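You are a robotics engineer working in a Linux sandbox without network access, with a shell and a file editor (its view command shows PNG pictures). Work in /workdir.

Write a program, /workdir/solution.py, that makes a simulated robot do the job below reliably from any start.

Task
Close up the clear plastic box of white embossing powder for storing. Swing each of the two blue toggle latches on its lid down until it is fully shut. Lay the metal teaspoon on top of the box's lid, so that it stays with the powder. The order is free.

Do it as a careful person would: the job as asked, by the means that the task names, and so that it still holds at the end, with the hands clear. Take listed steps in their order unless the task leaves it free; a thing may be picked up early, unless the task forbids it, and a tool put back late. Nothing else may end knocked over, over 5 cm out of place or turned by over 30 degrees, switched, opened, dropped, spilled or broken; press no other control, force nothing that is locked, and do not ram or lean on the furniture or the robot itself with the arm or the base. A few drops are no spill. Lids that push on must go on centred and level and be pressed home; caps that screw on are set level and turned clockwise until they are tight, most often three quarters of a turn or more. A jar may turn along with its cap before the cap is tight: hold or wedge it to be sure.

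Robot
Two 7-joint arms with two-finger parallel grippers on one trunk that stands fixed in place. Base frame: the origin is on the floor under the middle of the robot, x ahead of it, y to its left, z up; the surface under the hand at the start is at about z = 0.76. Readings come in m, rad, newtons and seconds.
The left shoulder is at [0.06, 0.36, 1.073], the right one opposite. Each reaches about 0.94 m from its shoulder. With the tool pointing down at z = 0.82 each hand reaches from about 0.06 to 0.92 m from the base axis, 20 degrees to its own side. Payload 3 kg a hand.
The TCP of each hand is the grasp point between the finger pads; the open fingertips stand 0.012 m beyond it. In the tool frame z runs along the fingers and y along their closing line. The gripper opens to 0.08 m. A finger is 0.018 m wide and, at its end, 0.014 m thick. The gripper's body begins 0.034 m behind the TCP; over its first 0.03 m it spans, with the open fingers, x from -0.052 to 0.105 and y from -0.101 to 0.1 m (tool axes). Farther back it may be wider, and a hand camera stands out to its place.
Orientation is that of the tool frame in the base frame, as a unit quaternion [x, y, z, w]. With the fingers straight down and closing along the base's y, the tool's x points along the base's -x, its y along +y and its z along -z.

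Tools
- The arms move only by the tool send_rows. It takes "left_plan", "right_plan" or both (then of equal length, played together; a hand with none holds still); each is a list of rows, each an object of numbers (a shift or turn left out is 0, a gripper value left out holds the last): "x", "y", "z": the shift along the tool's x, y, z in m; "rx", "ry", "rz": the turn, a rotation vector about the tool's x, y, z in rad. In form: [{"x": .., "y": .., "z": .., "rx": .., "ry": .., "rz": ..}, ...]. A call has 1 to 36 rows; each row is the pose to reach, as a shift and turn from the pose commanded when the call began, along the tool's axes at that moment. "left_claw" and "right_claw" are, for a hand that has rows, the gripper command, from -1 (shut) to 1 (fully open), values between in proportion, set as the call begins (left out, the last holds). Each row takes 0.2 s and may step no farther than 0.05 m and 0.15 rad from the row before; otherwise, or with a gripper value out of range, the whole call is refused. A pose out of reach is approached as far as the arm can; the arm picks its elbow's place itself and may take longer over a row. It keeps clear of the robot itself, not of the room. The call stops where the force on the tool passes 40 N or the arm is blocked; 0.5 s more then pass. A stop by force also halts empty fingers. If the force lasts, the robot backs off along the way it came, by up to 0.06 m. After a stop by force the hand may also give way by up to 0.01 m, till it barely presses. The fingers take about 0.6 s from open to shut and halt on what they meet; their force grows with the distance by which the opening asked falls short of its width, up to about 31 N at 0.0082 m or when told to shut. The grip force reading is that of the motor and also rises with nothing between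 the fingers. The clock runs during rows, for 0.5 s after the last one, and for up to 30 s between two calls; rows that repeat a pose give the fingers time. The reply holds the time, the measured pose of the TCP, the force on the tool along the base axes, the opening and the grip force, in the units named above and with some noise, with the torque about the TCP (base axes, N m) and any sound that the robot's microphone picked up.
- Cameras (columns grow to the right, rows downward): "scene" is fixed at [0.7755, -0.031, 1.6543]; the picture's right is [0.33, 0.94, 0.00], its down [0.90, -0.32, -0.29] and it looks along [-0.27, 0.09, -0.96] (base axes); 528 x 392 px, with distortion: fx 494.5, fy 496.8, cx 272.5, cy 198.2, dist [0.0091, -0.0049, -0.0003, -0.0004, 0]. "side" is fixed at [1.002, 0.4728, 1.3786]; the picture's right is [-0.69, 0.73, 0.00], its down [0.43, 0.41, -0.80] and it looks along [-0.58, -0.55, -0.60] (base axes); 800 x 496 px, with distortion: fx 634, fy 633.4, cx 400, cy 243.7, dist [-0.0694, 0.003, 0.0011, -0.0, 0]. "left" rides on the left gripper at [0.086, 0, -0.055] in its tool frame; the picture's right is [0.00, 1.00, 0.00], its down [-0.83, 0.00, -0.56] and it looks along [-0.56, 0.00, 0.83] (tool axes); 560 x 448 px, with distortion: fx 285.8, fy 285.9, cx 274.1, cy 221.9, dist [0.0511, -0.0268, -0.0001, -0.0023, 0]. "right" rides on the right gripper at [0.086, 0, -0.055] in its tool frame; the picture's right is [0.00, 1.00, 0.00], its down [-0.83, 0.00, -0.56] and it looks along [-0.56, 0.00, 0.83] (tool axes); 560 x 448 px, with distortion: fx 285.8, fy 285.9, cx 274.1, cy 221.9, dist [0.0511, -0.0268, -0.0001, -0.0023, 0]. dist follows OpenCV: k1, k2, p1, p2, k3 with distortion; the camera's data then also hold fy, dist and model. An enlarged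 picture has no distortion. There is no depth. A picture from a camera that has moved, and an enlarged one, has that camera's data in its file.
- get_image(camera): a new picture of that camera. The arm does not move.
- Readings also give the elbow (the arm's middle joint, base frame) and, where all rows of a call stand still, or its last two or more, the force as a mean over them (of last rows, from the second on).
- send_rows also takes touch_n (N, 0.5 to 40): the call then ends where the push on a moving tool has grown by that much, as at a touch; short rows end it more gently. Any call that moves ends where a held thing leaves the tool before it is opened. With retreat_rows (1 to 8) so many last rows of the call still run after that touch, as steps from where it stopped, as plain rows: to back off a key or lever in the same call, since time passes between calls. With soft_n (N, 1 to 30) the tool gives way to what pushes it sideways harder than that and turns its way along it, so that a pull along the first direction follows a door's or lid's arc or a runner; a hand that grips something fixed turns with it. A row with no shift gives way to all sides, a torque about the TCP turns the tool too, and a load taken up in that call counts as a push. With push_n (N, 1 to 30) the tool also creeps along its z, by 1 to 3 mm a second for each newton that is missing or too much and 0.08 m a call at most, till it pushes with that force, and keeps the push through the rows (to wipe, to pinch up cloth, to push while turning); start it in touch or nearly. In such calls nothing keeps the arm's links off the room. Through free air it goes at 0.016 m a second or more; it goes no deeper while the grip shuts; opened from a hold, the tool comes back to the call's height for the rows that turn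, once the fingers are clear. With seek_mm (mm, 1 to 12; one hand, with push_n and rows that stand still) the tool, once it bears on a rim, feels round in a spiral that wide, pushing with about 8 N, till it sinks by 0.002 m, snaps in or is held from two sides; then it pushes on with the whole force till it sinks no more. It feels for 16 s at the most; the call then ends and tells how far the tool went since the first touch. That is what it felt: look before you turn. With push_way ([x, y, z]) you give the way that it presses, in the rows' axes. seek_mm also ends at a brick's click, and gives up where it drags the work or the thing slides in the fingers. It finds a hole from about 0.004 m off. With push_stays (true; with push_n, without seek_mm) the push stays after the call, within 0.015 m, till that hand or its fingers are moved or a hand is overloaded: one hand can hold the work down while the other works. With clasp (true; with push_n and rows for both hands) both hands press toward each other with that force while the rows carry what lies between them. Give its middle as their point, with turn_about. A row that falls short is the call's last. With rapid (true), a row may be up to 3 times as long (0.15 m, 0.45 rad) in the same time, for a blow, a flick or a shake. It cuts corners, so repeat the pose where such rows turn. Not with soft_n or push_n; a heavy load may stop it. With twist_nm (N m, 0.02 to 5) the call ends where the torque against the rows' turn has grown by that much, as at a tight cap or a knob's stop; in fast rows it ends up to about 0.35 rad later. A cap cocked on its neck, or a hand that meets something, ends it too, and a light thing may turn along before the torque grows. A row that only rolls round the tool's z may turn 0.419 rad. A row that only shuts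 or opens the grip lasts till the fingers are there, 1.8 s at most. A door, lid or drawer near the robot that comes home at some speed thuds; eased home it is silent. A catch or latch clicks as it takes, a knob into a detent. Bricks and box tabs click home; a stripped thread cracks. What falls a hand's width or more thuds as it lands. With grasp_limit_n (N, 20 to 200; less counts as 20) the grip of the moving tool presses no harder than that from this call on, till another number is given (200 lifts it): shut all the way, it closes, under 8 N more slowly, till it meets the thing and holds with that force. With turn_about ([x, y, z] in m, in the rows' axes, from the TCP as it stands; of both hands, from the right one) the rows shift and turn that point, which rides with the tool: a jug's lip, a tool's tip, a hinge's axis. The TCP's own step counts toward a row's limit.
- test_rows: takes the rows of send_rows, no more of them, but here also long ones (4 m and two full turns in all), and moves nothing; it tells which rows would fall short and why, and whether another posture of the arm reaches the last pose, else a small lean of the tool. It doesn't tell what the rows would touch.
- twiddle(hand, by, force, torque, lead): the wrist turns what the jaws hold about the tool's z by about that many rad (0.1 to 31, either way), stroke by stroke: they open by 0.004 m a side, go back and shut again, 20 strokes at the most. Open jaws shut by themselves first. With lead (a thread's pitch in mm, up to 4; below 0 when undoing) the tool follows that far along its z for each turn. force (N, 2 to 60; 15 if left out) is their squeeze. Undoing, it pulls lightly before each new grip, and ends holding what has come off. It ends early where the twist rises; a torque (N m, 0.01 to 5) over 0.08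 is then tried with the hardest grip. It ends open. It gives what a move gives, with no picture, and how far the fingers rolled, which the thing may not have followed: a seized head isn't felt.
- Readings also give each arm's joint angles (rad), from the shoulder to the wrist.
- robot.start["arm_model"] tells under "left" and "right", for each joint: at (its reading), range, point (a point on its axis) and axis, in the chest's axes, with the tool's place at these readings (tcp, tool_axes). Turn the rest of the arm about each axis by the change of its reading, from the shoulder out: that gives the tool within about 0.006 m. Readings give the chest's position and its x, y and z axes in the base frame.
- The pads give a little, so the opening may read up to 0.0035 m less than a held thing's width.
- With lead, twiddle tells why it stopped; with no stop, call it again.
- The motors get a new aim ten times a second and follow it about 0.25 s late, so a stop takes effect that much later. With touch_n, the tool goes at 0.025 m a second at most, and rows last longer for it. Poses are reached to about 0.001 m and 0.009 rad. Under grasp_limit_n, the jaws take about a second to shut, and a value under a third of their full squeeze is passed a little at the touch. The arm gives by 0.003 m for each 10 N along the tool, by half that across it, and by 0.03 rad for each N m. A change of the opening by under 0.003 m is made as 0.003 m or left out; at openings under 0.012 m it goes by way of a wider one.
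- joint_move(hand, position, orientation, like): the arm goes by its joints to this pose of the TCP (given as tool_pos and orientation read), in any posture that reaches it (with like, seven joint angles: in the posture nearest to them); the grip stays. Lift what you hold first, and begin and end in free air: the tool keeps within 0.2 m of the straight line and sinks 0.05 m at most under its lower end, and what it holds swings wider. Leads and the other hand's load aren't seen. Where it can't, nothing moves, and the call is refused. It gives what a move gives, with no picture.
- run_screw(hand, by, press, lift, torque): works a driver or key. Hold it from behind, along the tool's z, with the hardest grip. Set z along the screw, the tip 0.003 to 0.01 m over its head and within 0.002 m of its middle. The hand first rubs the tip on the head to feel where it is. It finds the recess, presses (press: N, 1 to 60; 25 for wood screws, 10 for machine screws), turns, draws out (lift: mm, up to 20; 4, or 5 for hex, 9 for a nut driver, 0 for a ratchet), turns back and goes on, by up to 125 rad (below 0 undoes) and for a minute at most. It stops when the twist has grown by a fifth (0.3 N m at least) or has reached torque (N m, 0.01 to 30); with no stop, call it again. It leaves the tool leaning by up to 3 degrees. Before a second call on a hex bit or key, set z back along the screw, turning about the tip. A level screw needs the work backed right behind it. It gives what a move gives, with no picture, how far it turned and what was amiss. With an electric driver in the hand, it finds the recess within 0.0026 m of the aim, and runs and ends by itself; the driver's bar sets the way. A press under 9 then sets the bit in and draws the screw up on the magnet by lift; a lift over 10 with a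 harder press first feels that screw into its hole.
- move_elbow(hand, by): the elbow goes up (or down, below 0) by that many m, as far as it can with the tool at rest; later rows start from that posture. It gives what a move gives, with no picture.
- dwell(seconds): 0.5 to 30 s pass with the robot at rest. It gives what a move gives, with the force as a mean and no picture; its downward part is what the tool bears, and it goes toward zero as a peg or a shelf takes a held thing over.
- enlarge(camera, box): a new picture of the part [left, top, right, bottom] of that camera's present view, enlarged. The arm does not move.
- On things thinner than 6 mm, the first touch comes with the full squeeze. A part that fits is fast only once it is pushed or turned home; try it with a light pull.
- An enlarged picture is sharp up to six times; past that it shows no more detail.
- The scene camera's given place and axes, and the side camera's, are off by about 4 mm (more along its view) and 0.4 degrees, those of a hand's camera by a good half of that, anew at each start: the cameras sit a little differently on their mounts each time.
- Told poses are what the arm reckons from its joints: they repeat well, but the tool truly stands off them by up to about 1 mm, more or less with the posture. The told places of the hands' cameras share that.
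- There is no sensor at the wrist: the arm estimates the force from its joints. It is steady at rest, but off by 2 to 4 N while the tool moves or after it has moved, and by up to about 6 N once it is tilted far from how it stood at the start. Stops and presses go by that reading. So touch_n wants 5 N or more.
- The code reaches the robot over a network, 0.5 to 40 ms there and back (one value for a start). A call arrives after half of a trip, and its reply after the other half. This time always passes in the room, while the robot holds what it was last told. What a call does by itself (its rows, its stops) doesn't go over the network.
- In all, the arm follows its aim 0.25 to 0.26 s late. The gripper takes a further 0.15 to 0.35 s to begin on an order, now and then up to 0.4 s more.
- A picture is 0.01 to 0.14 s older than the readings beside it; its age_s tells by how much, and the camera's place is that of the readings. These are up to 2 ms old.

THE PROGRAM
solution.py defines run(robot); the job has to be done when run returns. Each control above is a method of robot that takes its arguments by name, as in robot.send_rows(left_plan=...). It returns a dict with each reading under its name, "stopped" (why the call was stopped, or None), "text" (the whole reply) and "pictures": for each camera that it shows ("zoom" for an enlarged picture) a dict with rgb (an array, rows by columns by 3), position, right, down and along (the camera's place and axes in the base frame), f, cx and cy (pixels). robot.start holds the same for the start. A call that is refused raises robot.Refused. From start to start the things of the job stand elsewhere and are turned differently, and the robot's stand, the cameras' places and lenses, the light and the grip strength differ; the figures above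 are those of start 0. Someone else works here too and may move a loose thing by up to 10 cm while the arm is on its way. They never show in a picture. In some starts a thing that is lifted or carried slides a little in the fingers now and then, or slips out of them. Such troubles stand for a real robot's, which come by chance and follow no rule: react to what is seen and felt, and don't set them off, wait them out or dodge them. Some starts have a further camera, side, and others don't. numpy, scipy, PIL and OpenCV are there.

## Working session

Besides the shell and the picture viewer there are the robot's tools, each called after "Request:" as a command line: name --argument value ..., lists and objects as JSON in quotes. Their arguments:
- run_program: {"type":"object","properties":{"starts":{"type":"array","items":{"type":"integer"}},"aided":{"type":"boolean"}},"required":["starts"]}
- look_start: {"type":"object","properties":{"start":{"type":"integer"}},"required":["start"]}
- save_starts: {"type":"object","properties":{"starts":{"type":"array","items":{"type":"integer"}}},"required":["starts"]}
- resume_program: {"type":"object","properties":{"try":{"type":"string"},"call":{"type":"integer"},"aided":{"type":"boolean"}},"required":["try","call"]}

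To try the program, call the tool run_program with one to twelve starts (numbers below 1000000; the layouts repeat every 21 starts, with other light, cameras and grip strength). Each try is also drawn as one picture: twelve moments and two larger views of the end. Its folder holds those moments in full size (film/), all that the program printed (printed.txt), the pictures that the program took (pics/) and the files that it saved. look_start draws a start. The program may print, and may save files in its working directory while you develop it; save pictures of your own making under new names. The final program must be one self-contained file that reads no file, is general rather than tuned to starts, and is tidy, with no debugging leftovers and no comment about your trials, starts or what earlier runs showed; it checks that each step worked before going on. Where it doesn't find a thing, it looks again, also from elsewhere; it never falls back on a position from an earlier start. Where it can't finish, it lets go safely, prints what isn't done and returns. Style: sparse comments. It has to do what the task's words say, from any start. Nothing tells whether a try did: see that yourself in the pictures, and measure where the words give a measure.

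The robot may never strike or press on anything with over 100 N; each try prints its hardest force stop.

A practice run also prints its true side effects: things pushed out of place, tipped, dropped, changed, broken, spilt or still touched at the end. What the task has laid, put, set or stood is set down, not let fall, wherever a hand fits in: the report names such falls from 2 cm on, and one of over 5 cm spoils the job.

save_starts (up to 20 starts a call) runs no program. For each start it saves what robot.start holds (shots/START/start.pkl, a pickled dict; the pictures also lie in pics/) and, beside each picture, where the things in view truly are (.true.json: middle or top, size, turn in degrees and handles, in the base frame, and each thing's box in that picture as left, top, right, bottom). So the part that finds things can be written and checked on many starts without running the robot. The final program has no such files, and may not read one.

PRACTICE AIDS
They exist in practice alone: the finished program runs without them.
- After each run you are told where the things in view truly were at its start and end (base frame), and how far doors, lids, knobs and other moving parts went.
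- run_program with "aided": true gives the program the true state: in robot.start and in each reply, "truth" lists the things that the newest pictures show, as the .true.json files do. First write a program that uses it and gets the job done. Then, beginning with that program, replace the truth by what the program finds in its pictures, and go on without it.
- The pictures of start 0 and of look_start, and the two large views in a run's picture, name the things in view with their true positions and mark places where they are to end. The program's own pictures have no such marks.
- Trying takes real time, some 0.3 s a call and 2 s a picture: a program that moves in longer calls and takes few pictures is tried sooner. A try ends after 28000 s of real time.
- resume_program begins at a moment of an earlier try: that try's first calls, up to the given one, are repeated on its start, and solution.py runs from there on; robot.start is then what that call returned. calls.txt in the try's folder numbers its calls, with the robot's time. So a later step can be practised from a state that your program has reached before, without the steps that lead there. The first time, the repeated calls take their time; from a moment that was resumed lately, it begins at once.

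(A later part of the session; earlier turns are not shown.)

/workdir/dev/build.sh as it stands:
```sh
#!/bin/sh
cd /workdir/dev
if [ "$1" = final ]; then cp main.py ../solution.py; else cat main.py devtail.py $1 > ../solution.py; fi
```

```bash
cd /workdir/dev; ./build.sh final; cut -c1-190 ../runs/042_start153/log.txt | head -70
```

```text
  mount_error [0.0015 0.0004 0.0048] 0.1s
  mount_error [ 0.0005 -0.0024 -0.0011] 0.1s
move t=45.9 {'claw': 1} l [0.5009 0.4811 0.9995] err [ 0.9  1.1 -0.5] w0.0800 F[ 0.4 -2.4 -1.9] r [ 0.5003 -0.4802  0.9996] err [ 0.3 -0.2 -0.4] w0.0798 F[ 0.7  0.1 -1.5]  
look scene
  find_boxes (0.6785 0.0270 0.8098 -63.4 s0.90) 0.4s
look scene
  find_spoons  1.8s
look side
  find_spoons  1.9s
move t=53.3 {'claw': 1} l [0.4195 0.4491 0.9993] err [-0.5 -0.9 -0.7] w0.0800 F[ 1.7 -2.6 -2.6] r [ 0.4199 -0.4495  1.0008] err [-0.1  0.5  0.8] w0.0798 F[0.2 1.3 2.7]  
look left
  find_spoons  1.9s
look right
  find_spoons (0.2566 -0.3088 0.7600 94.3 s0.71) 2.0s
move t=59.5 {'claw': 1} l [0.4212 0.1496 1.0005] err [ 1.2 -0.4  0.5] w0.0800 F[ 1.  -0.8 -2.4] r [ 0.4206 -0.1494  0.9999] err [ 0.6  0.6 -0.1] w0.0798 F[ 0.5  0.5 -0.3]  
look left
  find_spoons (0.5947 0.0413 0.8185 113.9 s0.65) 2.0s
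look right
  find_spoons  1.9s
move t=66.1 {'claw': 1} l [0.6797 0.1496 1.0006] err [-0.3 -0.4  0.6] w0.0800 F[-0.1 -1.  -4. ] r [ 0.6805 -0.1505  1.    ] err [ 0.5 -0.5  0. ] w0.0798 F[-1.3 -0.1  0.2]  
look left
  find_spoons  1.8s
look right
  find_spoons  1.7s
move t=72.5 {'claw': 1} l [0.681  0.4497 0.9995] err [ 1.  -0.3 -0.5] w0.0800 F[-1.1 -2.8 -2.3] r [ 0.6788 -0.4485  0.9989] err [-1.2  1.5 -1.1] w0.0798 F[ 0.3 -0.2  1.4]  
look left
  find_spoons  1.9s
look right
  find_spoons  1.7s
move t=79.5 {'claw': 1} r [ 0.5002 -0.4798  1.0003] err [0.2 0.2 0.3] w0.0798 F[0.5 0.3 0.1]  
reaches {'left': (-86, array([0., 0., 0.]))} True
move t=85.2 {'claw': 1} l [ 0.2596 -0.3091  0.8882] err [ 3.  -0.3 -3.8] w0.0800 F[ 0.4 -0.2 -2.9]  
look left
  find_spoons (0.2529 -0.3071 0.7600 93.9 s0.90) 0.7s
reaches {'left': (-86, array([0., 0., 0.]))} False
SETBACK the spoon needs another grip
reaches {'left': (-86, array([0., 0., 0.]))} False
reaches {'left': (94, array([0., 0., 0.]))} False
move t=90.7 {'claw': 1} l [0.5038 0.4802 0.9944] err [ 3.8  0.2 -5.6] w0.0800 F[-0.9 -3.5 -2.4]  
reaches {'right': (94, array([0., 0., 0.]))} False
reaches {'right': (274, array([0., 0., 0.]))} False
reaches {'left': (-86, array([0.2494, 0.0172, 0.    ]))} True
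move t=96.3 {'claw': 1} l [ 0.2832 -0.3055  0.893 ] err [-3.3  1.6 -4.8] w0.0800 F[-0.1 -1.8 -3.4]  
look left
  find_spoons (0.2546 -0.3055 0.7600 93.6 s0.86) 0.7s
reaches {'left': (-86, array([0.2494, 0.0172, 0.    ]))} True
move t=98.4 {'claw': -0.5} l [ 0.2755 -0.3095  0.8477] err [-0.2  0.1 -0.1] w0.0200 F[ 0.3 -1.  -1.8]  
look left
  fit_spoon (0.2551 -0.3058 0.7600 94.4 s0.87) 0.0s
move t=102.5 {'step': 0.004, 'touch': 8} l [ 0.2619 -0.3096  0.7964] err [-0.8 -0.1 -0.4] w0.0200 F[-0.1 -1.4 -2.6]  
move t=104.5 {'step': 0.002, 'touch': 8} l [ 0.2596 -0.3093  0.7835] err [ 0.2  0.2 -0.3] w0.0200 F[-1.1 -3.1 -3.4]  
move t=106.4 {'step': 0.0007, 'touch': 6} l [ 0.2587 -0.3104  0.7791] err [ 0.5 -0.9 -0.2] w0.0200 F[-0.2 -2.2 -2.8]  
look left
  fit_spoon (0.2564 -0.3059 0.7600 93.9 s0.71) 0.0s
move t=107.6 {'claw': -1} l [ 0.2588 -0.3105  0.7792] err [ 0.1 -0.1  0.1] w0.0052 F[-0.4 -2.5 -2.5]  
move t=109.3 {} l [ 0.2802 -0.3103  0.8662] err [-0.7  0.1 -0.1] w0.0052 F[ 1.8 -2.2 -3.2]  
move t=114.2 {'step': 0.025} l [0.6886 0.0314 0.866 ] err [ 0.3  0.3 -0.3] w0.0052 F[-0.9 -0.9 -2.6]  
look left
  find_boxes (0.6803 0.0133 0.8207 -63.9 s0.94) (0.6803 0.0133 0.8207 -63.9 s0.94) 0.2s
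move t=115.3 {'step': 0.025} l [0.6899 0.0167 0.8667] err [-0.2 -0.6  0.4] w0.0052 F[ 0.5 -1.8 -1.5]  
look left
  find_boxes (0.6804 0.0146 0.8200 -63.8 s0.95) (0.6804 0.0145 0.8201 -63.9 s0.95) 0.2s
move t=116.6 {'step': 0.004, 'touch': 8} l [0.688  0.0177 0.8553] err [0.4 0.2 0. ] w0.0052 F[ 1.8 -0.8 -1.5]  
move t=118.5 {'step': 0.002, 'touch': 8} l [0.6847 0.0168 0.8416] err [ 0.1  0.5 -0.7] w0.0052 F[ 1.2 -0.5 -0.3]  
move t=121.7 {'step': 0.0007, 'touch': 6} l [0.6837 0.0156 0.8377] err [ 2.9  0.9 11.4] w0.0052 F[ 1.4  0.2 -0.6] stopped in row 13 (left hand): the force on the tool changed by as much as w
look left
  find_boxes (0.6810 0.0149 0.8208 -63.8 s0.94) 0.2s
move t=123.0 {'claw': -0.5} l [0.6837 0.0155 0.8376] err [ 0.  -0.1 -0.1] w0.0202 F[ 1.4 -0.2 -1.2]  
move t=124.3 {'step': 0.01} l [0.6904 0.0186 0.8678] err [-0.5  0.3  0.2] w0.0202 F[-0.3  0.  -3. ]  
move t=125.9 {'claw': 1} l [0.6804 0.0145 0.9478] err [ 0.  -0.1 -0.7] w0.0800 F[ 1.2 -2.6 -2.1]  
```

```bash
cd /workdir; cmp dev/main.py solution.py && echo same; cp dev/main.py dev/main_v6.py; grep -n "open(\|truth\|log\.txt" solution.py; ls runs | tail -3
```

```text
same
040_start21
041_start153
042_start153
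```

Request:
run_program --starts '[159,160,161,162,163,164,165,166,167,168,169,170]'

```text
start 159: the program ran to its end; ended at 58 s after 40 calls; force stops 0; side effects: none; picture: runs/043_start159/film.png
truly, at the start (base frame, m): right powder box latch middle [0.724, -0.019, 0.821], turned to 100.0 degrees (shut 0.0, open 100.0); left powder box latch middle [0.637, 0.154, 0.821], turned to 100.0 degrees (shut 0.0, open 100.0); teaspoon middle [0.377, 0.077, 0.767], turned -160.0 degrees; powder box lid middle [0.681, 0.067, 0.815], turned -63.0 degrees; large clear stamp middle [0.595, -0.155, 0.769], turned -82.0 degrees; heat tool switch middle [0.678, -0.227, 0.792], turned to -0.0 degrees (shut 0.0, open -22.0); heat tool middle [0.712, -0.25, 0.792], turned 10.0 degrees; anti-static powder brush middle [0.742, -0.081, 0.778], turned 13.0 degrees; powder tray middle [0.665, 0.32, 0.77], turned -4.0 degrees; craft mat middle [0.75, -0.1, 0.761], turned -90.0 degrees; brush cap middle [0.748, -0.027, 0.774], turned 13.0 degrees; wire stand middle [0.777, -0.239, 0.773], turned to -0.0 degrees (shut 0.0, open 62.0); embossing powder box middle [0.681, 0.067, 0.789], turned -63.0 degrees; heart tag middle [0.803, -0.094, 0.763], turned -69.0 degrees; scrap paper middle [0.675, 0.47, 0.76], its own corners [[0.598, 0.519, 0.76], [0.604, 0.414, 0.76], [0.752, 0.421, 0.76], [0.746, 0.526, 0.76]], 100% lying open; cross-lock tweezers middle [0.757, -0.34, 0.77], turned -6.0 degrees
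truly, at the end (base frame, m): right powder box latch middle [0.722, -0.016, 0.811], turned to -0.0 degrees (shut 0.0, open 100.0); left powder box latch middle [0.64, 0.151, 0.811], turned to -0.0 degrees (shut 0.0, open 100.0); teaspoon middle [0.682, 0.07, 0.826], turned -64.0 degrees; powder box lid middle [0.681, 0.067, 0.815], turned -64.0 degrees; piece of twine middle [0.54, 0.568, 0.761]; scrap paper middle [0.675, 0.47, 0.76], its own corners [[0.598, 0.519, 0.76], [0.604, 0.414, 0.76], [0.752, 0.421, 0.76], [0.746, 0.526, 0.76]], 100% lying open; gel pen middle [0.604, -0.674, 0.764], turned -92.0 degrees; powder tray middle [0.665, 0.32, 0.77], turned -4.0 degrees; dust cloth middle [0.665, 0.645, 0.761], its own corners [[0.592, 0.73, 0.761], [0.579, 0.573, 0.764], [0.735, 0.56, 0.764], [0.749, 0.717, 0.762]], 100% lying open; heat tool cord middle [0.768, -0.504, 0.768]; tweezer arm middle [0.739, -0.347, 0.768], turned to -0.0 degrees (shut 0.0, open 4.0); cross-lock tweezers middle [0.757, -0.34, 0.77], turned -6.0 degrees; heat tool middle [0.712, -0.25, 0.792], turned 10.0 degrees; heat tool switch middle [0.678, -0.227, 0.792], turned to -0.0 degrees (shut 0.0, open -22.0); gel pen middle [0.708, -0.689, 0.764], turned -83.0 degrees; card strip middle [0.55, -0.8, 0.76], turned -87.0 degrees
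truly, parts that move: right powder box latch turns from 0 (shut) to 100 (open) degrees: 100 at the start, -0 to 100 on the way, -0 at the end; left powder box latch turns from 0 (shut) to 100 (open) degrees: 100 at the start, -0 to 100 on the way, -0 at the end; heat tool switch turns from 0 (shut) to -22 (open) degrees: -0 at the start, -0 to -0 on the way, -0 at the end; wire stand turns from 0 (shut) to 62 (open) degrees: -0 at the start, -0 to -0 on the way, -0 at the end; tweezer arm turns from 0 (shut) to 4 (open) degrees: -0 at the start, -0 to -0 on the way, -0 at the end
Done: both latches are shut and the spoon lies on the lid.

start 160: the program ran to its end; ended at 76 s after 55 calls; force stops 0; side effects: none; picture: runs/043_start160/film.png
truly, at the start (base frame, m): right powder box latch middle [0.724, -0.069, 0.821], turned to 100.0 degrees (shut 0.0, open 100.0); left powder box latch middle [0.637, 0.103, 0.821], turned to 100.0 degrees (shut 0.0, open 100.0); teaspoon middle [0.432, 0.074, 0.767], turned -108.0 degrees; powder box lid middle [0.681, 0.017, 0.815], turned -63.0 degrees; heat tool switch middle [0.678, -0.277, 0.792], turned to -0.0 degrees (shut 0.0, open -22.0); heat tool middle [0.712, -0.3, 0.792], turned 10.0 degrees; large clear stamp middle [0.595, -0.205, 0.769], turned -82.0 degrees; wire stand middle [0.777, -0.289, 0.773], turned to -0.0 degrees (shut 0.0, open 62.0); anti-static powder brush middle [0.742, -0.131, 0.778], turned 13.0 degrees; cross-lock tweezers middle [0.757, -0.391, 0.77], turned -6.0 degrees; tweezer arm middle [0.739, -0.397, 0.768], turned to -0.0 degrees (shut 0.0, open 4.0); powder tray middle [0.665, 0.27, 0.77], turned -4.0 degrees; craft mat middle [0.75, -0.15, 0.761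], turned -90.0 degrees; scrap paper middle [0.675, 0.42, 0.76], its own corners [[0.598, 0.468, 0.76], [0.604, 0.364, 0.76], [0.752, 0.371, 0.76], [0.746, 0.476, 0.76]], 100% lying open; brush cap middle [0.748, -0.077, 0.774], turned 13.0 degrees; heart tag middle [0.803, -0.144, 0.763], turned -69.0 degrees
truly, at the end (base frame, m): right powder box latch middle [0.724, -0.066, 0.811], turned to -0.0 degrees (shut 0.0, open 100.0); left powder box latch middle [0.64, 0.1, 0.811], turned to -0.0 degrees (shut 0.0, open 100.0); teaspoon middle [0.686, 0.017, 0.826], turned -64.0 degrees; powder box lid middle [0.682, 0.017, 0.815], turned -63.0 degrees; piece of twine middle [0.541, 0.518, 0.761]; scrap paper middle [0.675, 0.42, 0.76], its own corners [[0.598, 0.468, 0.76], [0.604, 0.364, 0.76], [0.752, 0.371, 0.76], [0.746, 0.476, 0.76]], 100% lying open; heat tool switch middle [0.678, -0.277, 0.792], turned to -0.0 degrees (shut 0.0, open -22.0); heat tool middle [0.712, -0.3, 0.792], turned 10.0 degrees; tweezer arm middle [0.739, -0.397, 0.768], turned to -0.0 degrees (shut 0.0, open 4.0); cross-lock tweezers middle [0.757, -0.391, 0.77], turned -6.0 degrees; powder tray middle [0.665, 0.27, 0.77], turned -4.0 degrees; gel pen middle [0.603, -0.725, 0.764], turned -92.0 degrees; heat tool cord middle [0.768, -0.554, 0.768]; large clear stamp middle [0.595, -0.205, 0.769], turned -82.0 degrees; wire stand middle [0.777, -0.289, 0.773], turned to -0.0 degrees (shut 0.0, open 62.0); gel pen middle [0.707, -0.739, 0.764], turned -83.0 degrees
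truly, parts that move: right powder box latch turns from 0 (shut) to 100 (open) degrees: 100 at the start, -0 to 100 on the way, -0 at the end; left powder box latch turns from 0 (shut) to 100 (open) degrees: 100 at the start, -0 to 100 on the way, -0 at the end; heat tool switch turns from 0 (shut) to -22 (open) degrees: -0 at the start, -0 to -0 on the way, -0 at the end; wire stand turns from 0 (shut) to 62 (open) degrees: -0 at the start, -0 to -0 on the way, -0 at the end; tweezer arm turns from 0 (shut) to 4 (open) degrees: -0 at the start, -0 to -0 on the way, -0 at the end
Setback: the spoon is not where it was.
Setback: the spoon is not where it was.
Done: both latches are shut and the spoon lies on the lid.

start 161: the program ran to its end; ended at 57 s after 40 calls; force stops 0; side effects: none; picture: runs/043_start161/film.png
truly, at the start (base frame, m): right powder box latch middle [0.724, -0.069, 0.821], turned to 100.0 degrees (shut 0.0, open 100.0); left powder box latch middle [0.637, 0.103, 0.821], turned to 100.0 degrees (shut 0.0, open 100.0); teaspoon middle [0.353, 0.013, 0.767], turned -79.0 degrees; powder box lid middle [0.681, 0.017, 0.815], turned -63.0 degrees; powder tray middle [0.665, 0.27, 0.77], turned -4.0 degrees; scrap paper middle [0.675, 0.42, 0.76], its own corners [[0.598, 0.468, 0.76], [0.604, 0.364, 0.76], [0.752, 0.371, 0.76], [0.746, 0.476, 0.76]], 100% lying open; large clear stamp middle [0.595, -0.205, 0.769], turned -82.0 degrees; heat tool switch middle [0.678, -0.277, 0.792], turned to -0.0 degrees (shut 0.0, open -22.0); embossing powder box middle [0.681, 0.017, 0.789], turned -63.0 degrees; heat tool middle [0.712, -0.3, 0.792], turned 10.0 degrees; anti-static powder brush middle [0.742, -0.131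, 0.778], turned 13.0 degrees; card front middle [0.85, 0.27, 0.76], turned -86.0 degrees; craft mat middle [0.75, -0.15, 0.761], turned -90.0 degrees; brush cap middle [0.748, -0.077, 0.774], turned 13.0 degrees; piece of twine middle [0.541, 0.518, 0.761]; wire stand middle [0.777, -0.289, 0.773], turned to -0.0 degrees (shut 0.0, open 62.0)
truly, at the end (base frame, m): right powder box latch middle [0.722, -0.066, 0.811], turned to -0.0 degrees (shut 0.0, open 100.0); left powder box latch middle [0.639, 0.1, 0.811], turned to -0.0 degrees (shut 0.0, open 100.0); teaspoon middle [0.679, 0.016, 0.826], turned -64.0 degrees; powder box lid middle [0.681, 0.017, 0.815], turned -64.0 degrees; piece of twine middle [0.541, 0.518, 0.761]; scrap paper middle [0.675, 0.42, 0.76], its own corners [[0.598, 0.468, 0.76], [0.604, 0.364, 0.76], [0.752, 0.371, 0.76], [0.746, 0.476, 0.76]], 100% lying open; dust cloth middle [0.665, 0.595, 0.761], its own corners [[0.592, 0.68, 0.761], [0.579, 0.523, 0.764], [0.735, 0.509, 0.764], [0.749, 0.667, 0.762]], 100% lying open; heat tool switch middle [0.678, -0.277, 0.792], turned to -0.0 degrees (shut 0.0, open -22.0); heat tool middle [0.712, -0.3, 0.792], turned 10.0 degrees; tweezer arm middle [0.739, -0.397, 0.768], turned to -0.0 degrees (shut 0.0, open 4.0); cross-lock tweezers middle [0.757, -0.391, 0.77], turned -6.0 degrees; powder tray middle [0.665, 0.27, 0.77], turned -4.0 degrees; gel pen middle [0.603, -0.725, 0.764], turned -92.0 degrees; heat tool cord middle [0.768, -0.554, 0.768]; large clear stamp middle [0.595, -0.205, 0.769], turned -82.0 degrees; gift box lid middle [0.81, 0.61, 0.794], turned -82.0 degrees
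truly, parts that move: right powder box latch turns from 0 (shut) to 100 (open) degrees: 100 at the start, -0 to 100 on the way, -0 at the end; left powder box latch turns from 0 (shut) to 100 (open) degrees: 100 at the start, -0 to 100 on the way, -0 at the end; heat tool switch turns from 0 (shut) to -22 (open) degrees: -0 at the start, -0 to -0 on the way, -0 at the end; wire stand turns from 0 (shut) to 62 (open) degrees: -0 at the start, -0 to -0 on the way, -0 at the end; tweezer arm turns from 0 (shut) to 4 (open) degrees: -0 at the start, -0 to -0 on the way, -0 at the end
Done: both latches are shut and the spoon lies on the lid.

start 162: the program ran to its end; ended at 57 s after 40 calls; force stops 0; side effects: none; picture: runs/043_start162/film.png
truly, at the start (base frame, m): right powder box latch middle [0.724, -0.119, 0.821], turned to 100.0 degrees (shut 0.0, open 100.0); left powder box latch middle [0.637, 0.054, 0.821], turned to 100.0 degrees (shut 0.0, open 100.0); teaspoon middle [0.36, 0.015, 0.767], turned -105.0 degrees; powder box lid middle [0.681, -0.033, 0.815], turned -63.0 degrees; large clear stamp middle [0.595, -0.255, 0.769], turned -82.0 degrees; powder tray middle [0.665, 0.22, 0.77], turned -4.0 degrees; heat tool switch middle [0.678, -0.327, 0.792], turned to -0.0 degrees (shut 0.0, open -22.0); heat tool middle [0.712, -0.35, 0.792], turned 10.0 degrees; anti-static powder brush middle [0.742, -0.181, 0.778], turned 13.0 degrees; embossing powder box middle [0.681, -0.033, 0.789], turned -63.0 degrees; craft mat middle [0.75, -0.2, 0.761], turned -90.0 degrees; brush cap middle [0.748, -0.127, 0.774], turned 13.0 degrees; scrap paper middle [0.675, 0.37, 0.76], its own corners [[0.598, 0.419, 0.76], [0.604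, 0.314, 0.76], [0.752, 0.321, 0.76], [0.746, 0.426, 0.76]], 100% lying open; wire stand middle [0.777, -0.339, 0.773], turned to -0.0 degrees (shut 0.0, open 62.0); heart tag middle [0.803, -0.194, 0.763], turned -69.0 degrees; cross-lock tweezers middle [0.757, -0.44, 0.77], turned -6.0 degrees
truly, at the end (base frame, m): right powder box latch middle [0.722, -0.115, 0.811], turned to -0.0 degrees (shut 0.0, open 100.0); left powder box latch middle [0.639, 0.05, 0.811], turned to -0.0 degrees (shut 0.0, open 100.0); teaspoon middle [0.68, -0.033, 0.826], turned -64.0 degrees; powder box lid middle [0.681, -0.032, 0.815], turned -63.0 degrees; piece of twine middle [0.54, 0.468, 0.761]; heat tool switch middle [0.678, -0.327, 0.792], turned to -0.0 degrees (shut 0.0, open -22.0); scrap paper middle [0.675, 0.37, 0.76], its own corners [[0.598, 0.419, 0.76], [0.604, 0.314, 0.76], [0.752, 0.321, 0.76], [0.746, 0.426, 0.76]], 100% lying open; heat tool middle [0.712, -0.35, 0.792], turned 10.0 degrees; tweezer arm middle [0.739, -0.447, 0.768], turned to -0.0 degrees (shut 0.0, open 4.0); large clear stamp middle [0.595, -0.255, 0.769], turned -82.0 degrees; cross-lock tweezers middle [0.757, -0.44, 0.77], turned -6.0 degrees; heat tool cord middle [0.768, -0.604, 0.768]; wire stand middle [0.777, -0.339, 0.773], turned to -0.0 degrees (shut 0.0, open 62.0); powder tray middle [0.665, 0.22, 0.77], turned -4.0 degrees; gel pen middle [0.604, -0.774, 0.764], turned -92.0 degrees; anti-static powder brush middle [0.742, -0.181, 0.778], turned 13.0 degrees
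truly, parts that move: right powder box latch turns from 0 (shut) to 100 (open) degrees: 100 at the start, 0 to 100 on the way, -0 at the end; left powder box latch turns from 0 (shut) to 100 (open) degrees: 100 at the start, -0 to 100 on the way, -0 at the end; heat tool switch turns from 0 (shut) to -22 (open) degrees: -0 at the start, -0 to -0 on the way, -0 at the end; wire stand turns from 0 (shut) to 62 (open) degrees: -0 at the start, -0 to -0 on the way, -0 at the end; tweezer arm turns from 0 (shut) to 4 (open) degrees: -0 at the start, -0 to -0 on the way, -0 at the end
Done: both latches are shut and the spoon lies on the lid.

start 163: the program ran to its end; ended at 66 s after 50 calls; force stops 0; side effects: none; picture: runs/043_start163/film.png
truly, at the start (base frame, m): right powder box latch middle [0.724, -0.069, 0.821], turned to 100.0 degrees (shut 0.0, open 100.0); left powder box latch middle [0.637, 0.103, 0.821], turned to 100.0 degrees (shut 0.0, open 100.0); teaspoon middle [0.336, 0.242, 0.767], turned 59.0 degrees; powder box lid middle [0.681, 0.017, 0.815], turned -63.0 degrees; large clear stamp middle [0.595, -0.205, 0.769], turned -82.0 degrees; heat tool switch middle [0.678, -0.277, 0.792], turned to -0.0 degrees (shut 0.0, open -22.0); heat tool middle [0.712, -0.3, 0.792], turned 10.0 degrees; powder tray middle [0.665, 0.27, 0.77], turned -4.0 degrees; anti-static powder brush middle [0.742, -0.131, 0.778], turned 13.0 degrees; wire stand middle [0.777, -0.289, 0.773], turned to -0.0 degrees (shut 0.0, open 62.0); craft mat middle [0.75, -0.15, 0.761], turned -90.0 degrees; cross-lock tweezers middle [0.757, -0.391, 0.77], turned -6.0 degrees; tweezer arm middle [0.739, -0.397, 0.768], turned to -0.0 degrees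 (shut 0.0, open 4.0); scrap paper middle [0.675, 0.42, 0.76], its own corners [[0.598, 0.468, 0.76], [0.604, 0.364, 0.76], [0.752, 0.371, 0.76], [0.746, 0.476, 0.76]], 100% lying open; brush cap middle [0.748, -0.077, 0.774], turned 13.0 degrees; heart tag middle [0.803, -0.144, 0.763], turned -69.0 degrees
truly, at the end (base frame, m): right powder box latch middle [0.721, -0.066, 0.811], turned to -0.0 degrees (shut 0.0, open 100.0); left powder box latch middle [0.638, 0.1, 0.811], turned to -0.0 degrees (shut 0.0, open 100.0); teaspoon middle [0.677, 0.023, 0.826], turned 117.0 degrees; powder box lid middle [0.68, 0.017, 0.815], turned -63.0 degrees; piece of twine middle [0.541, 0.518, 0.761]; scrap paper middle [0.675, 0.42, 0.76], its own corners [[0.598, 0.468, 0.76], [0.604, 0.364, 0.76], [0.752, 0.371, 0.76], [0.746, 0.476, 0.76]], 100% lying open; dust cloth middle [0.665, 0.595, 0.761], its own corners [[0.592, 0.68, 0.761], [0.579, 0.523, 0.764], [0.735, 0.509, 0.764], [0.749, 0.667, 0.762]], 100% lying open; heat tool switch middle [0.678, -0.277, 0.792], turned to -0.0 degrees (shut 0.0, open -22.0); heat tool middle [0.712, -0.3, 0.792], turned 10.0 degrees; tweezer arm middle [0.739, -0.397, 0.768], turned to -0.0 degrees (shut 0.0, open 4.0); cross-lock tweezers middle [0.757, -0.391, 0.77], turned -6.0 degrees; powder tray middle [0.665, 0.27, 0.77], turned -4.0 degrees; gel pen middle [0.603, -0.725, 0.764], turned -92.0 degrees; heat tool cord middle [0.768, -0.554, 0.768]; large clear stamp middle [0.595, -0.205, 0.769], turned -82.0 degrees; gift box lid middle [0.81, 0.61, 0.794], turned -82.0 degrees
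truly, parts that move: right powder box latch turns from 0 (shut) to 100 (open) degrees: 100 at the start, -0 to 100 on the way, -0 at the end; left powder box latch turns from 0 (shut) to 100 (open) degrees: 100 at the start, -0 to 100 on the way, -0 at the end; heat tool switch turns from 0 (shut) to -22 (open) degrees: -0 at the start, -0 to -0 on the way, -0 at the end; wire stand turns from 0 (shut) to 62 (open) degrees: -0 at the start, -0 to -0 on the way, -0 at the end; tweezer arm turns from 0 (shut) to 4 (open) degrees: -0 at the start, -0 to -0 on the way, -0 at the end
Setback: the spoon is not where it was.
Setback: the spoon is not where it was.
Done: both latches are shut and the spoon lies on the lid.

start 164: the program ran to its end; ended at 60 s after 41 calls; force stops 0; side effects: none; picture: runs/043_start164/film.png
truly, at the start (base frame, m): right powder box latch middle [0.724, -0.019, 0.821], turned to 100.0 degrees (shut 0.0, open 100.0); left powder box latch middle [0.637, 0.153, 0.821], turned to 100.0 degrees (shut 0.0, open 100.0); teaspoon middle [0.289, 0.14, 0.767], turned 176.0 degrees; powder box lid middle [0.681, 0.067, 0.815], turned -63.0 degrees; large clear stamp middle [0.595, -0.155, 0.769], turned -82.0 degrees; heat tool switch middle [0.678, -0.227, 0.792], turned to -0.0 degrees (shut 0.0, open -22.0); heat tool middle [0.712, -0.25, 0.792], turned 10.0 degrees; anti-static powder brush middle [0.742, -0.081, 0.778], turned 13.0 degrees; craft mat middle [0.75, -0.1, 0.761], turned -90.0 degrees; wire stand middle [0.777, -0.239, 0.773], turned to -0.0 degrees (shut 0.0, open 62.0); powder tray middle [0.665, 0.32, 0.77], turned -4.0 degrees; brush cap middle [0.748, -0.027, 0.774], turned 13.0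 degrees; cross-lock tweezers middle [0.757, -0.341, 0.77], turned -6.0 degrees; tweezer arm middle [0.739, -0.347, 0.768], turned to -0.0 degrees (shut 0.0, open 4.0); embossing powder box middle [0.681, 0.067, 0.789], turned -63.0 degrees; heart tag middle [0.803, -0.094, 0.763], turned -69.0 degrees
truly, at the end (base frame, m): right powder box latch middle [0.722, -0.015, 0.811], turned to -0.0 degrees (shut 0.0, open 100.0); left powder box latch middle [0.64, 0.151, 0.811], turned to -0.0 degrees (shut 0.0, open 100.0); teaspoon middle [0.681, 0.074, 0.826], turned 117.0 degrees; powder box lid middle [0.681, 0.068, 0.815], turned -63.0 degrees; piece of twine middle [0.541, 0.568, 0.761]; scrap paper middle [0.675, 0.47, 0.76], its own corners [[0.598, 0.518, 0.76], [0.604, 0.414, 0.76], [0.752, 0.421, 0.76], [0.746, 0.526, 0.76]], 100% lying open; gel pen middle [0.603, -0.675, 0.764], turned -92.0 degrees; powder tray middle [0.665, 0.32, 0.77], turned -4.0 degrees; dust cloth middle [0.665, 0.645, 0.761], its own corners [[0.592, 0.73, 0.761], [0.579, 0.573, 0.764], [0.735, 0.559, 0.764], [0.749, 0.717, 0.762]], 100% lying open; heat tool cord middle [0.768, -0.504, 0.768]; tweezer arm middle [0.739, -0.347, 0.768], turned to -0.0 degrees (shut 0.0, open 4.0); cross-lock tweezers middle [0.757, -0.341, 0.77], turned -6.0 degrees; heat tool middle [0.712, -0.25, 0.792], turned 10.0 degrees; heat tool switch middle [0.678, -0.227, 0.792], turned to -0.0 degrees (shut 0.0, open -22.0); gel pen middle [0.707, -0.689, 0.764], turned -83.0 degrees; card strip middle [0.55, -0.8, 0.76], turned -87.0 degrees
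truly, parts that move: right powder box latch turns from 0 (shut) to 100 (open) degrees: 100 at the start, -0 to 100 on the way, -0 at the end; left powder box latch turns from 0 (shut) to 100 (open) degrees: 100 at the start, -0 to 100 on the way, -0 at the end; heat tool switch turns from 0 (shut) to -22 (open) degrees: -0 at the start, -0 to -0 on the way, -0 at the end; wire stand turns from 0 (shut) to 62 (open) degrees: -0 at the start, -0 to -0 on the way, -0 at the end; tweezer arm turns from 0 (shut) to 4 (open) degrees: -0 at the start, -0 to -0 on the way, -0 at the end
Done: both latches are shut and the spoon lies on the lid.

start 165: the program ran to its end; ended at 56 s after 40 calls; force stops 0; side effects: none; picture: runs/043_start165/film.png
truly, at the start (base frame, m): right powder box latch middle [0.774, -0.119, 0.821], turned to 100.0 degrees (shut 0.0, open 100.0); left powder box latch middle [0.687, 0.053, 0.821], turned to 100.0 degrees (shut 0.0, open 100.0); teaspoon middle [0.436, -0.228, 0.767], turned 47.0 degrees; powder box lid middle [0.731, -0.033, 0.815], turned -63.0 degrees; large clear stamp middle [0.645, -0.255, 0.769], turned -82.0 degrees; heat tool switch middle [0.728, -0.327, 0.792], turned to -0.0 degrees (shut 0.0, open -22.0); heat tool middle [0.762, -0.35, 0.792], turned 10.0 degrees; powder tray middle [0.715, 0.22, 0.77], turned -4.0 degrees; cross-lock tweezers middle [0.807, -0.441, 0.77], turned -6.0 degrees; tweezer arm middle [0.789, -0.447, 0.768], turned to -0.0 degrees (shut 0.0, open 4.0); wire stand middle [0.827, -0.339, 0.773], turned to -0.0 degrees (shut 0.0, open 62.0); embossing powder box middle [0.731, -0.033, 0.789], turned -63.0 degrees; anti-static powder brush middle [0.792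, -0.181, 0.778], turned 13.0 degrees; scrap paper middle [0.725, 0.37, 0.76], its own corners [[0.648, 0.418, 0.76], [0.654, 0.314, 0.76], [0.802, 0.321, 0.76], [0.796, 0.426, 0.76]], 100% lying open; craft mat middle [0.8, -0.2, 0.761], turned -90.0 degrees; brush cap middle [0.798, -0.127, 0.774], turned 13.0 degrees
truly, at the end (base frame, m): right powder box latch middle [0.772, -0.116, 0.811], turned to -0.0 degrees (shut 0.0, open 100.0); left powder box latch middle [0.689, 0.05, 0.811], turned to -0.0 degrees (shut 0.0, open 100.0); teaspoon middle [0.725, -0.029, 0.826], turned 116.0 degrees; powder box lid middle [0.731, -0.033, 0.815], turned -64.0 degrees; piece of twine middle [0.591, 0.468, 0.761]; dust cloth middle [0.715, 0.545, 0.761], its own corners [[0.642, 0.63, 0.761], [0.629, 0.473, 0.764], [0.785, 0.459, 0.764], [0.799, 0.617, 0.762]], 100% lying open; heat tool switch middle [0.728, -0.327, 0.792], turned to -0.0 degrees (shut 0.0, open -22.0); scrap paper middle [0.725, 0.37, 0.76], its own corners [[0.648, 0.418, 0.76], [0.654, 0.314, 0.76], [0.802, 0.321, 0.76], [0.796, 0.426, 0.76]], 100% lying open; heat tool middle [0.762, -0.35, 0.792], turned 10.0 degrees; large clear stamp middle [0.645, -0.255, 0.769], turned -82.0 degrees; tweezer arm middle [0.789, -0.447, 0.768], turned to -0.0 degrees (shut 0.0, open 4.0); cross-lock tweezers middle [0.807, -0.441, 0.77], turned -6.0 degrees; gel pen middle [0.653, -0.775, 0.764], turned -92.0 degrees; powder tray middle [0.715, 0.22, 0.77], turned -4.0 degrees; heat tool cord middle [0.818, -0.604, 0.768]; gift box lid middle [0.86, 0.56, 0.794], turned -82.0 degrees
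truly, parts that move: right powder box latch turns from 0 (shut) to 100 (open) degrees: 100 at the start, -0 to 100 on the way, -0 at the end; left powder box latch turns from 0 (shut) to 100 (open) degrees: 100 at the start, -0 to 100 on the way, -0 at the end; heat tool switch turns from 0 (shut) to -22 (open) degrees: -0 at the start, -0 to -0 on the way, -0 at the end; tweezer arm turns from 0 (shut) to 4 (open) degrees: -0 at the start, -0 to -0 on the way, -0 at the end; wire stand turns from 0 (shut) to 62 (open) degrees: -0 at the start, -0 to -0 on the way, -0 at the end
Done: both latches are shut and the spoon lies on the lid.

start 166: the program ran to its end; ended at 56 s after 38 calls; force stops 0; side effects: none; picture: runs/043_start166/film.png
truly, at the start (base frame, m): right powder box latch middle [0.724, -0.019, 0.821], turned to 100.0 degrees (shut 0.0, open 100.0); left powder box latch middle [0.637, 0.153, 0.821], turned to 100.0 degrees (shut 0.0, open 100.0); teaspoon middle [0.252, 0.12, 0.767], turned 87.0 degrees; powder box lid middle [0.681, 0.067, 0.815], turned -63.0 degrees; large clear stamp middle [0.595, -0.155, 0.769], turned -82.0 degrees; heat tool switch middle [0.678, -0.227, 0.792], turned to -0.0 degrees (shut 0.0, open -22.0); heat tool middle [0.712, -0.25, 0.792], turned 10.0 degrees; anti-static powder brush middle [0.742, -0.081, 0.778], turned 13.0 degrees; craft mat middle [0.75, -0.1, 0.761], turned -90.0 degrees; brush cap middle [0.748, -0.027, 0.774], turned 13.0 degrees; embossing powder box middle [0.681, 0.067, 0.789], turned -63.0 degrees; wire stand middle [0.777, -0.239, 0.773], turned to -0.0 degrees (shut 0.0, open 62.0); heart tag middle [0.803, -0.094, 0.763], turned -69.0 degrees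; cross-lock tweezers middle [0.757, -0.341, 0.77], turned -6.0 degrees; powder tray middle [0.665, 0.32, 0.77], turned -4.0 degrees; tweezer arm middle [0.739, -0.347, 0.768], turned to -0.0 degrees (shut 0.0, open 4.0)
truly, at the end (base frame, m): right powder box latch middle [0.723, -0.016, 0.811], turned to -0.0 degrees (shut 0.0, open 100.0); left powder box latch middle [0.639, 0.15, 0.811], turned to -0.0 degrees (shut 0.0, open 100.0); teaspoon middle [0.68, 0.073, 0.826], turned 116.0 degrees; powder box lid middle [0.681, 0.067, 0.815], turned -63.0 degrees; piece of twine middle [0.541, 0.568, 0.761]; scrap paper middle [0.675, 0.47, 0.76], its own corners [[0.598, 0.518, 0.76], [0.604, 0.414, 0.76], [0.752, 0.421, 0.76], [0.746, 0.526, 0.76]], 100% lying open; gel pen middle [0.603, -0.675, 0.764], turned -92.0 degrees; powder tray middle [0.665, 0.32, 0.77], turned -4.0 degrees; dust cloth middle [0.665, 0.645, 0.761], its own corners [[0.592, 0.73, 0.761], [0.579, 0.573, 0.764], [0.735, 0.559, 0.764], [0.749, 0.717, 0.762]], 100% lying open; heat tool cord middle [0.768, -0.504, 0.768]; tweezer arm middle [0.739, -0.347, 0.768], turned to -0.0 degrees (shut 0.0, open 4.0); cross-lock tweezers middle [0.757, -0.341, 0.77], turned -6.0 degrees; heat tool middle [0.712, -0.25, 0.792], turned 10.0 degrees; heat tool switch middle [0.678, -0.227, 0.792], turned to -0.0 degrees (shut 0.0, open -22.0); gel pen middle [0.707, -0.689, 0.764], turned -83.0 degrees; card strip middle [0.55, -0.8, 0.76], turned -87.0 degrees
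truly, parts that move: right powder box latch turns from 0 (shut) to 100 (open) degrees: 100 at the start, -0 to 100 on the way, -0 at the end; left powder box latch turns from 0 (shut) to 100 (open) degrees: 100 at the start, 0 to 100 on the way, -0 at the end; heat tool switch turns from 0 (shut) to -22 (open) degrees: -0 at the start, -0 to -0 on the way, -0 at the end; wire stand turns from 0 (shut) to 62 (open) degrees: -0 at the start, -0 to -0 on the way, -0 at the end; tweezer arm turns from 0 (shut) to 4 (open) degrees: -0 at the start, -0 to -0 on the way, -0 at the end
Done: both latches are shut and the spoon lies on the lid.

start 167: the program ran to its end; ended at 56 s after 40 calls; force stops 0; side effects: none; picture: runs/043_start167/film.png
truly, at the start (base frame, m): right powder box latch middle [0.774, -0.069, 0.821], turned to 100.0 degrees (shut 0.0, open 100.0); left powder box latch middle [0.687, 0.103, 0.821], turned to 100.0 degrees (shut 0.0, open 100.0); teaspoon middle [0.434, -0.086, 0.767], turned 43.0 degrees; powder box lid middle [0.731, 0.017, 0.815], turned -63.0 degrees; heat tool switch middle [0.728, -0.277, 0.792], turned to -0.0 degrees (shut 0.0, open -22.0); large clear stamp middle [0.645, -0.205, 0.769], turned -82.0 degrees; heat tool middle [0.762, -0.3, 0.792], turned 10.0 degrees; powder tray middle [0.715, 0.27, 0.77], turned -4.0 degrees; scrap paper middle [0.725, 0.42, 0.76], its own corners [[0.648, 0.468, 0.76], [0.654, 0.364, 0.76], [0.802, 0.371, 0.76], [0.796, 0.476, 0.76]], 100% lying open; cross-lock tweezers middle [0.807, -0.391, 0.77], turned -6.0 degrees; tweezer arm middle [0.789, -0.397, 0.768], turned to -0.0 degrees (shut 0.0, open 4.0); piece of twine middle [0.591, 0.518,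 0.761]; wire stand middle [0.827, -0.289, 0.773], turned to -0.0 degrees (shut 0.0, open 62.0); anti-static powder brush middle [0.792, -0.131, 0.778], turned 13.0 degrees; craft mat middle [0.8, -0.15, 0.761], turned -90.0 degrees; brush cap middle [0.798, -0.077, 0.774], turned 13.0 degrees
truly, at the end (base frame, m): right powder box latch middle [0.772, -0.066, 0.811], turned to -0.0 degrees (shut 0.0, open 100.0); left powder box latch middle [0.689, 0.1, 0.811], turned to -0.0 degrees (shut 0.0, open 100.0); teaspoon middle [0.727, 0.024, 0.826], turned 116.0 degrees; powder box lid middle [0.73, 0.017, 0.815], turned -63.0 degrees; piece of twine middle [0.591, 0.518, 0.761]; scrap paper middle [0.725, 0.42, 0.76], its own corners [[0.648, 0.468, 0.76], [0.654, 0.364, 0.76], [0.802, 0.371, 0.76], [0.796, 0.476, 0.76]], 100% lying open; dust cloth middle [0.715, 0.595, 0.761], its own corners [[0.642, 0.68, 0.761], [0.629, 0.523, 0.764], [0.785, 0.509, 0.764], [0.799, 0.667, 0.762]], 100% lying open; heat tool switch middle [0.728, -0.277, 0.792], turned to -0.0 degrees (shut 0.0, open -22.0); heat tool middle [0.762, -0.3, 0.792], turned 10.0 degrees; gel pen middle [0.653, -0.725, 0.764], turned -92.0 degrees; tweezer arm middle [0.789, -0.397, 0.768], turned to -0.0 degrees (shut 0.0, open 4.0); powder tray middle [0.715, 0.27, 0.77], turned -4.0 degrees; cross-lock tweezers middle [0.807, -0.391, 0.77], turned -6.0 degrees; large clear stamp middle [0.645, -0.205, 0.769], turned -82.0 degrees; heat tool cord middle [0.818, -0.554, 0.768]; gel pen middle [0.757, -0.739, 0.764], turned -83.0 degrees
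truly, parts that move: right powder box latch turns from 0 (shut) to 100 (open) degrees: 100 at the start, -0 to 100 on the way, -0 at the end; left powder box latch turns from 0 (shut) to 100 (open) degrees: 100 at the start, -0 to 100 on the way, -0 at the end; heat tool switch turns from 0 (shut) to -22 (open) degrees: -0 at the start, -0 to -0 on the way, -0 at the end; tweezer arm turns from 0 (shut) to 4 (open) degrees: -0 at the start, -0 to -0 on the way, -0 at the end; wire stand turns from 0 (shut) to 62 (open) degrees: -0 at the start, -0 to -0 on the way, -0 at the end
Done: both latches are shut and the spoon lies on the lid.

start 168: the program ran to its end; ended at 57 s after 40 calls; force stops 0; side effects: none; picture: runs/043_start168/film.png
truly, at the start (base frame, m): right powder box latch middle [0.724, -0.019, 0.821], turned to 100.0 degrees (shut 0.0, open 100.0); left powder box latch middle [0.637, 0.153, 0.821], turned to 100.0 degrees (shut 0.0, open 100.0); teaspoon middle [0.351, -0.077, 0.767], turned 158.0 degrees; powder box lid middle [0.681, 0.067, 0.815], turned -63.0 degrees; large clear stamp middle [0.595, -0.155, 0.769], turned -82.0 degrees; powder tray middle [0.665, 0.32, 0.77], turned -4.0 degrees; heat tool switch middle [0.678, -0.227, 0.792], turned to -0.0 degrees (shut 0.0, open -22.0); heat tool middle [0.712, -0.25, 0.792], turned 10.0 degrees; scrap paper middle [0.675, 0.47, 0.76], its own corners [[0.598, 0.518, 0.76], [0.604, 0.414, 0.76], [0.752, 0.421, 0.76], [0.746, 0.526, 0.76]], 100% lying open; piece of twine middle [0.541, 0.568, 0.761]; anti-static powder brush middle [0.742, -0.081, 0.778], turned 13.0 degrees; embossing powder box middle [0.681, 0.067, 0.789], turned -63.0 degrees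; craft mat middle [0.75, -0.1, 0.761], turned -90.0 degrees; cross-lock tweezers middle [0.757, -0.341, 0.77], turned -6.0 degrees; wire stand middle [0.777, -0.239, 0.773], turned to -0.0 degrees (shut 0.0, open 62.0); tweezer arm middle [0.739, -0.347, 0.768], turned to -0.0 degrees (shut 0.0, open 4.0)
truly, at the end (base frame, m): right powder box latch middle [0.722, -0.015, 0.811], turned to -0.0 degrees (shut 0.0, open 100.0); left powder box latch middle [0.639, 0.151, 0.811], turned to -0.0 degrees (shut 0.0, open 100.0); teaspoon middle [0.681, 0.067, 0.826], turned 116.0 degrees; powder box lid middle [0.68, 0.068, 0.815], turned -63.0 degrees; piece of twine middle [0.541, 0.568, 0.761]; scrap paper middle [0.675, 0.47, 0.76], its own corners [[0.598, 0.518, 0.76], [0.604, 0.414, 0.76], [0.752, 0.421, 0.76], [0.746, 0.526, 0.76]], 100% lying open; gel pen middle [0.603, -0.675, 0.764], turned -92.0 degrees; powder tray middle [0.665, 0.32, 0.77], turned -4.0 degrees; dust cloth middle [0.665, 0.645, 0.761], its own corners [[0.592, 0.73, 0.761], [0.579, 0.573, 0.764], [0.735, 0.559, 0.764], [0.749, 0.717, 0.762]], 100% lying open; heat tool cord middle [0.768, -0.504, 0.768]; tweezer arm middle [0.739, -0.347, 0.768], turned to -0.0 degrees (shut 0.0, open 4.0); cross-lock tweezers middle [0.757, -0.341, 0.77], turned -6.0 degrees; heat tool middle [0.712, -0.25, 0.792], turned 10.0 degrees; heat tool switch middle [0.678, -0.227, 0.792], turned to -0.0 degrees (shut 0.0, open -22.0); gel pen middle [0.707, -0.689, 0.764], turned -83.0 degrees; card strip middle [0.55, -0.8, 0.76], turned -87.0 degrees
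truly, parts that move: right powder box latch turns from 0 (shut) to 100 (open) degrees: 100 at the start, -0 to 100 on the way, -0 at the end; left powder box latch turns from 0 (shut) to 100 (open) degrees: 100 at the start, -0 to 100 on the way, -0 at the end; heat tool switch turns from 0 (shut) to -22 (open) degrees: -0 at the start, -0 to -0 on the way, -0 at the end; wire stand turns from 0 (shut) to 62 (open) degrees: -0 at the start, -0 to -0 on the way, -0 at the end; tweezer arm turns from 0 (shut) to 4 (open) degrees: -0 at the start, -0 to -0 on the way, -0 at the end
Done: both latches are shut and the spoon lies on the lid.

start 169: the program ran to its end; ended at 70 s after 51 calls; force stops 0; side effects: none; picture: runs/043_start169/film.png
truly, at the start (base frame, m): right powder box latch middle [0.724, -0.069, 0.821], turned to 100.0 degrees (shut 0.0, open 100.0); left powder box latch middle [0.637, 0.103, 0.821], turned to 100.0 degrees (shut 0.0, open 100.0); teaspoon middle [0.318, 0.025, 0.767], turned 66.0 degrees; powder box lid middle [0.681, 0.017, 0.815], turned -63.0 degrees; large clear stamp middle [0.595, -0.205, 0.769], turned -82.0 degrees; heat tool switch middle [0.678, -0.277, 0.792], turned to -0.0 degrees (shut 0.0, open -22.0); anti-static powder brush middle [0.742, -0.131, 0.778], turned 13.0 degrees; heat tool middle [0.712, -0.3, 0.792], turned 10.0 degrees; craft mat middle [0.75, -0.15, 0.761], turned -90.0 degrees; brush cap middle [0.748, -0.077, 0.774], turned 13.0 degrees; embossing powder box middle [0.681, 0.017, 0.789], turned -63.0 degrees; heart tag middle [0.803, -0.144, 0.763], turned -69.0 degrees; wire stand middle [0.777, -0.289, 0.773], turned to -0.0 degrees (shut 0.0, open 62.0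); ink pad lid middle [0.833, -0.035, 0.775], turned -76.0 degrees; cross-lock tweezers middle [0.757, -0.391, 0.77], turned -6.0 degrees; watermark ink pad middle [0.833, -0.035, 0.77], turned -76.0 degrees
truly, at the end (base frame, m): right powder box latch middle [0.722, -0.067, 0.811], turned to -0.0 degrees (shut 0.0, open 100.0); left powder box latch middle [0.64, 0.099, 0.811], turned to -0.0 degrees (shut 0.0, open 100.0); teaspoon middle [0.681, 0.016, 0.826], turned 118.0 degrees; powder box lid middle [0.681, 0.016, 0.815], turned -64.0 degrees; piece of twine middle [0.541, 0.518, 0.761]; scrap paper middle [0.675, 0.42, 0.76], its own corners [[0.598, 0.468, 0.76], [0.604, 0.364, 0.76], [0.752, 0.371, 0.76], [0.746, 0.476, 0.76]], 100% lying open; dust cloth middle [0.665, 0.595, 0.761], its own corners [[0.592, 0.68, 0.761], [0.579, 0.523, 0.764], [0.735, 0.509, 0.764], [0.749, 0.667, 0.762]], 100% lying open; heat tool switch middle [0.678, -0.277, 0.792], turned to -0.0 degrees (shut 0.0, open -22.0); heat tool middle [0.712, -0.3, 0.792], turned 10.0 degrees; tweezer arm middle [0.739, -0.397, 0.768], turned to -0.0 degrees (shut 0.0, open 4.0); cross-lock tweezers middle [0.757, -0.391, 0.77], turned -6.0 degrees; powder tray middle [0.665, 0.27, 0.77], turned -4.0 degrees; gel pen middle [0.603, -0.725, 0.764], turned -92.0 degrees; heat tool cord middle [0.768, -0.554, 0.768]; large clear stamp middle [0.595, -0.205, 0.769], turned -82.0 degrees; gift box lid middle [0.81, 0.61, 0.794], turned -82.0 degrees
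truly, parts that move: right powder box latch turns from 0 (shut) to 100 (open) degrees: 100 at the start, -0 to 100 on the way, -0 at the end; left powder box latch turns from 0 (shut) to 100 (open) degrees: 100 at the start, -0 to 100 on the way, -0 at the end; heat tool switch turns from 0 (shut) to -22 (open) degrees: -0 at the start, -0 to -0 on the way, -0 at the end; wire stand turns from 0 (shut) to 62 (open) degrees: -0 at the start, -0 to -0 on the way, -0 at the end; tweezer arm turns from 0 (shut) to 4 (open) degrees: -0 at the start, -0 to -0 on the way, -0 at the end
Setback: the spoon is not where it was.
Setback: the spoon is not where it was.
Done: both latches are shut and the spoon lies on the lid.

start 170: the program ran to its end; ended at 56 s after 40 calls; force stops 0; side effects: none; picture: runs/043_start170/film.png
truly, at the start (base frame, m): right powder box latch middle [0.724, -0.119, 0.821], turned to 100.0 degrees (shut 0.0, open 100.0); left powder box latch middle [0.637, 0.054, 0.821], turned to 100.0 degrees (shut 0.0, open 100.0); teaspoon middle [0.454, 0.046, 0.767], turned 78.0 degrees; powder box lid middle [0.681, -0.033, 0.815], turned -63.0 degrees; large clear stamp middle [0.595, -0.255, 0.769], turned -82.0 degrees; heat tool switch middle [0.678, -0.327, 0.792], turned to -0.0 degrees (shut 0.0, open -22.0); heat tool middle [0.712, -0.35, 0.792], turned 10.0 degrees; powder tray middle [0.665, 0.22, 0.77], turned -4.0 degrees; anti-static powder brush middle [0.742, -0.181, 0.778], turned 13.0 degrees; scrap paper middle [0.675, 0.37, 0.76], its own corners [[0.598, 0.419, 0.76], [0.604, 0.314, 0.76], [0.752, 0.321, 0.76], [0.746, 0.426, 0.76]], 100% lying open; wire stand middle [0.777, -0.339, 0.773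], turned to -0.0 degrees (shut 0.0, open 62.0); cross-lock tweezers middle [0.757, -0.44, 0.77], turned -6.0 degrees; tweezer arm middle [0.739, -0.447, 0.768], turned to -0.0 degrees (shut 0.0, open 4.0); craft mat middle [0.75, -0.2, 0.761], turned -90.0 degrees; brush cap middle [0.748, -0.127, 0.774], turned 13.0 degrees; embossing powder box middle [0.681, -0.033, 0.789], turned -63.0 degrees
truly, at the end (base frame, m): right powder box latch middle [0.722, -0.116, 0.811], turned to -0.0 degrees (shut 0.0, open 100.0); left powder box latch middle [0.639, 0.05, 0.811], turned to -0.0 degrees (shut 0.0, open 100.0); teaspoon middle [0.682, -0.034, 0.826], turned 116.0 degrees; powder box lid middle [0.681, -0.033, 0.815], turned -63.0 degrees; piece of twine middle [0.54, 0.468, 0.761]; dust cloth middle [0.665, 0.545, 0.761], its own corners [[0.592, 0.63, 0.761], [0.579, 0.473, 0.764], [0.735, 0.46, 0.764], [0.749, 0.617, 0.762]], 100% lying open; heat tool switch middle [0.678, -0.327, 0.792], turned to -0.0 degrees (shut 0.0, open -22.0); heat tool middle [0.712, -0.35, 0.792], turned 10.0 degrees; scrap paper middle [0.675, 0.37, 0.76], its own corners [[0.598, 0.419, 0.76], [0.604, 0.314, 0.76], [0.752, 0.321, 0.76], [0.746, 0.426, 0.76]], 100% lying open; tweezer arm middle [0.739, -0.447, 0.768], turned to -0.0 degrees (shut 0.0, open 4.0); large clear stamp middle [0.595, -0.255, 0.769], turned -82.0 degrees; cross-lock tweezers middle [0.757, -0.44, 0.77], turned -6.0 degrees; heat tool cord middle [0.768, -0.604, 0.768]; gift box lid middle [0.81, 0.56, 0.794], turned -82.0 degrees; wire stand middle [0.777, -0.339, 0.773], turned to -0.0 degrees (shut 0.0, open 62.0); powder tray middle [0.665, 0.22, 0.77], turned -4.0 degrees
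truly, parts that move: right powder box latch turns from 0 (shut) to 100 (open) degrees: 100 at the start, -0 to 100 on the way, -0 at the end; left powder box latch turns from 0 (shut) to 100 (open) degrees: 100 at the start, -0 to 100 on the way, -0 at the end; heat tool switch turns from 0 (shut) to -22 (open) degrees: -0 at the start, -0 to -0 on the way, -0 at the end; wire stand turns from 0 (shut) to 62 (open) degrees: -0 at the start, -0 to -0 on the way, -0 at the end; tweezer arm turns from 0 (shut) to 4 (open) degrees: -0 at the start, -0 to -0 on the way, -0 at the end
Done: both latches are shut and the spoon lies on the lid.
```

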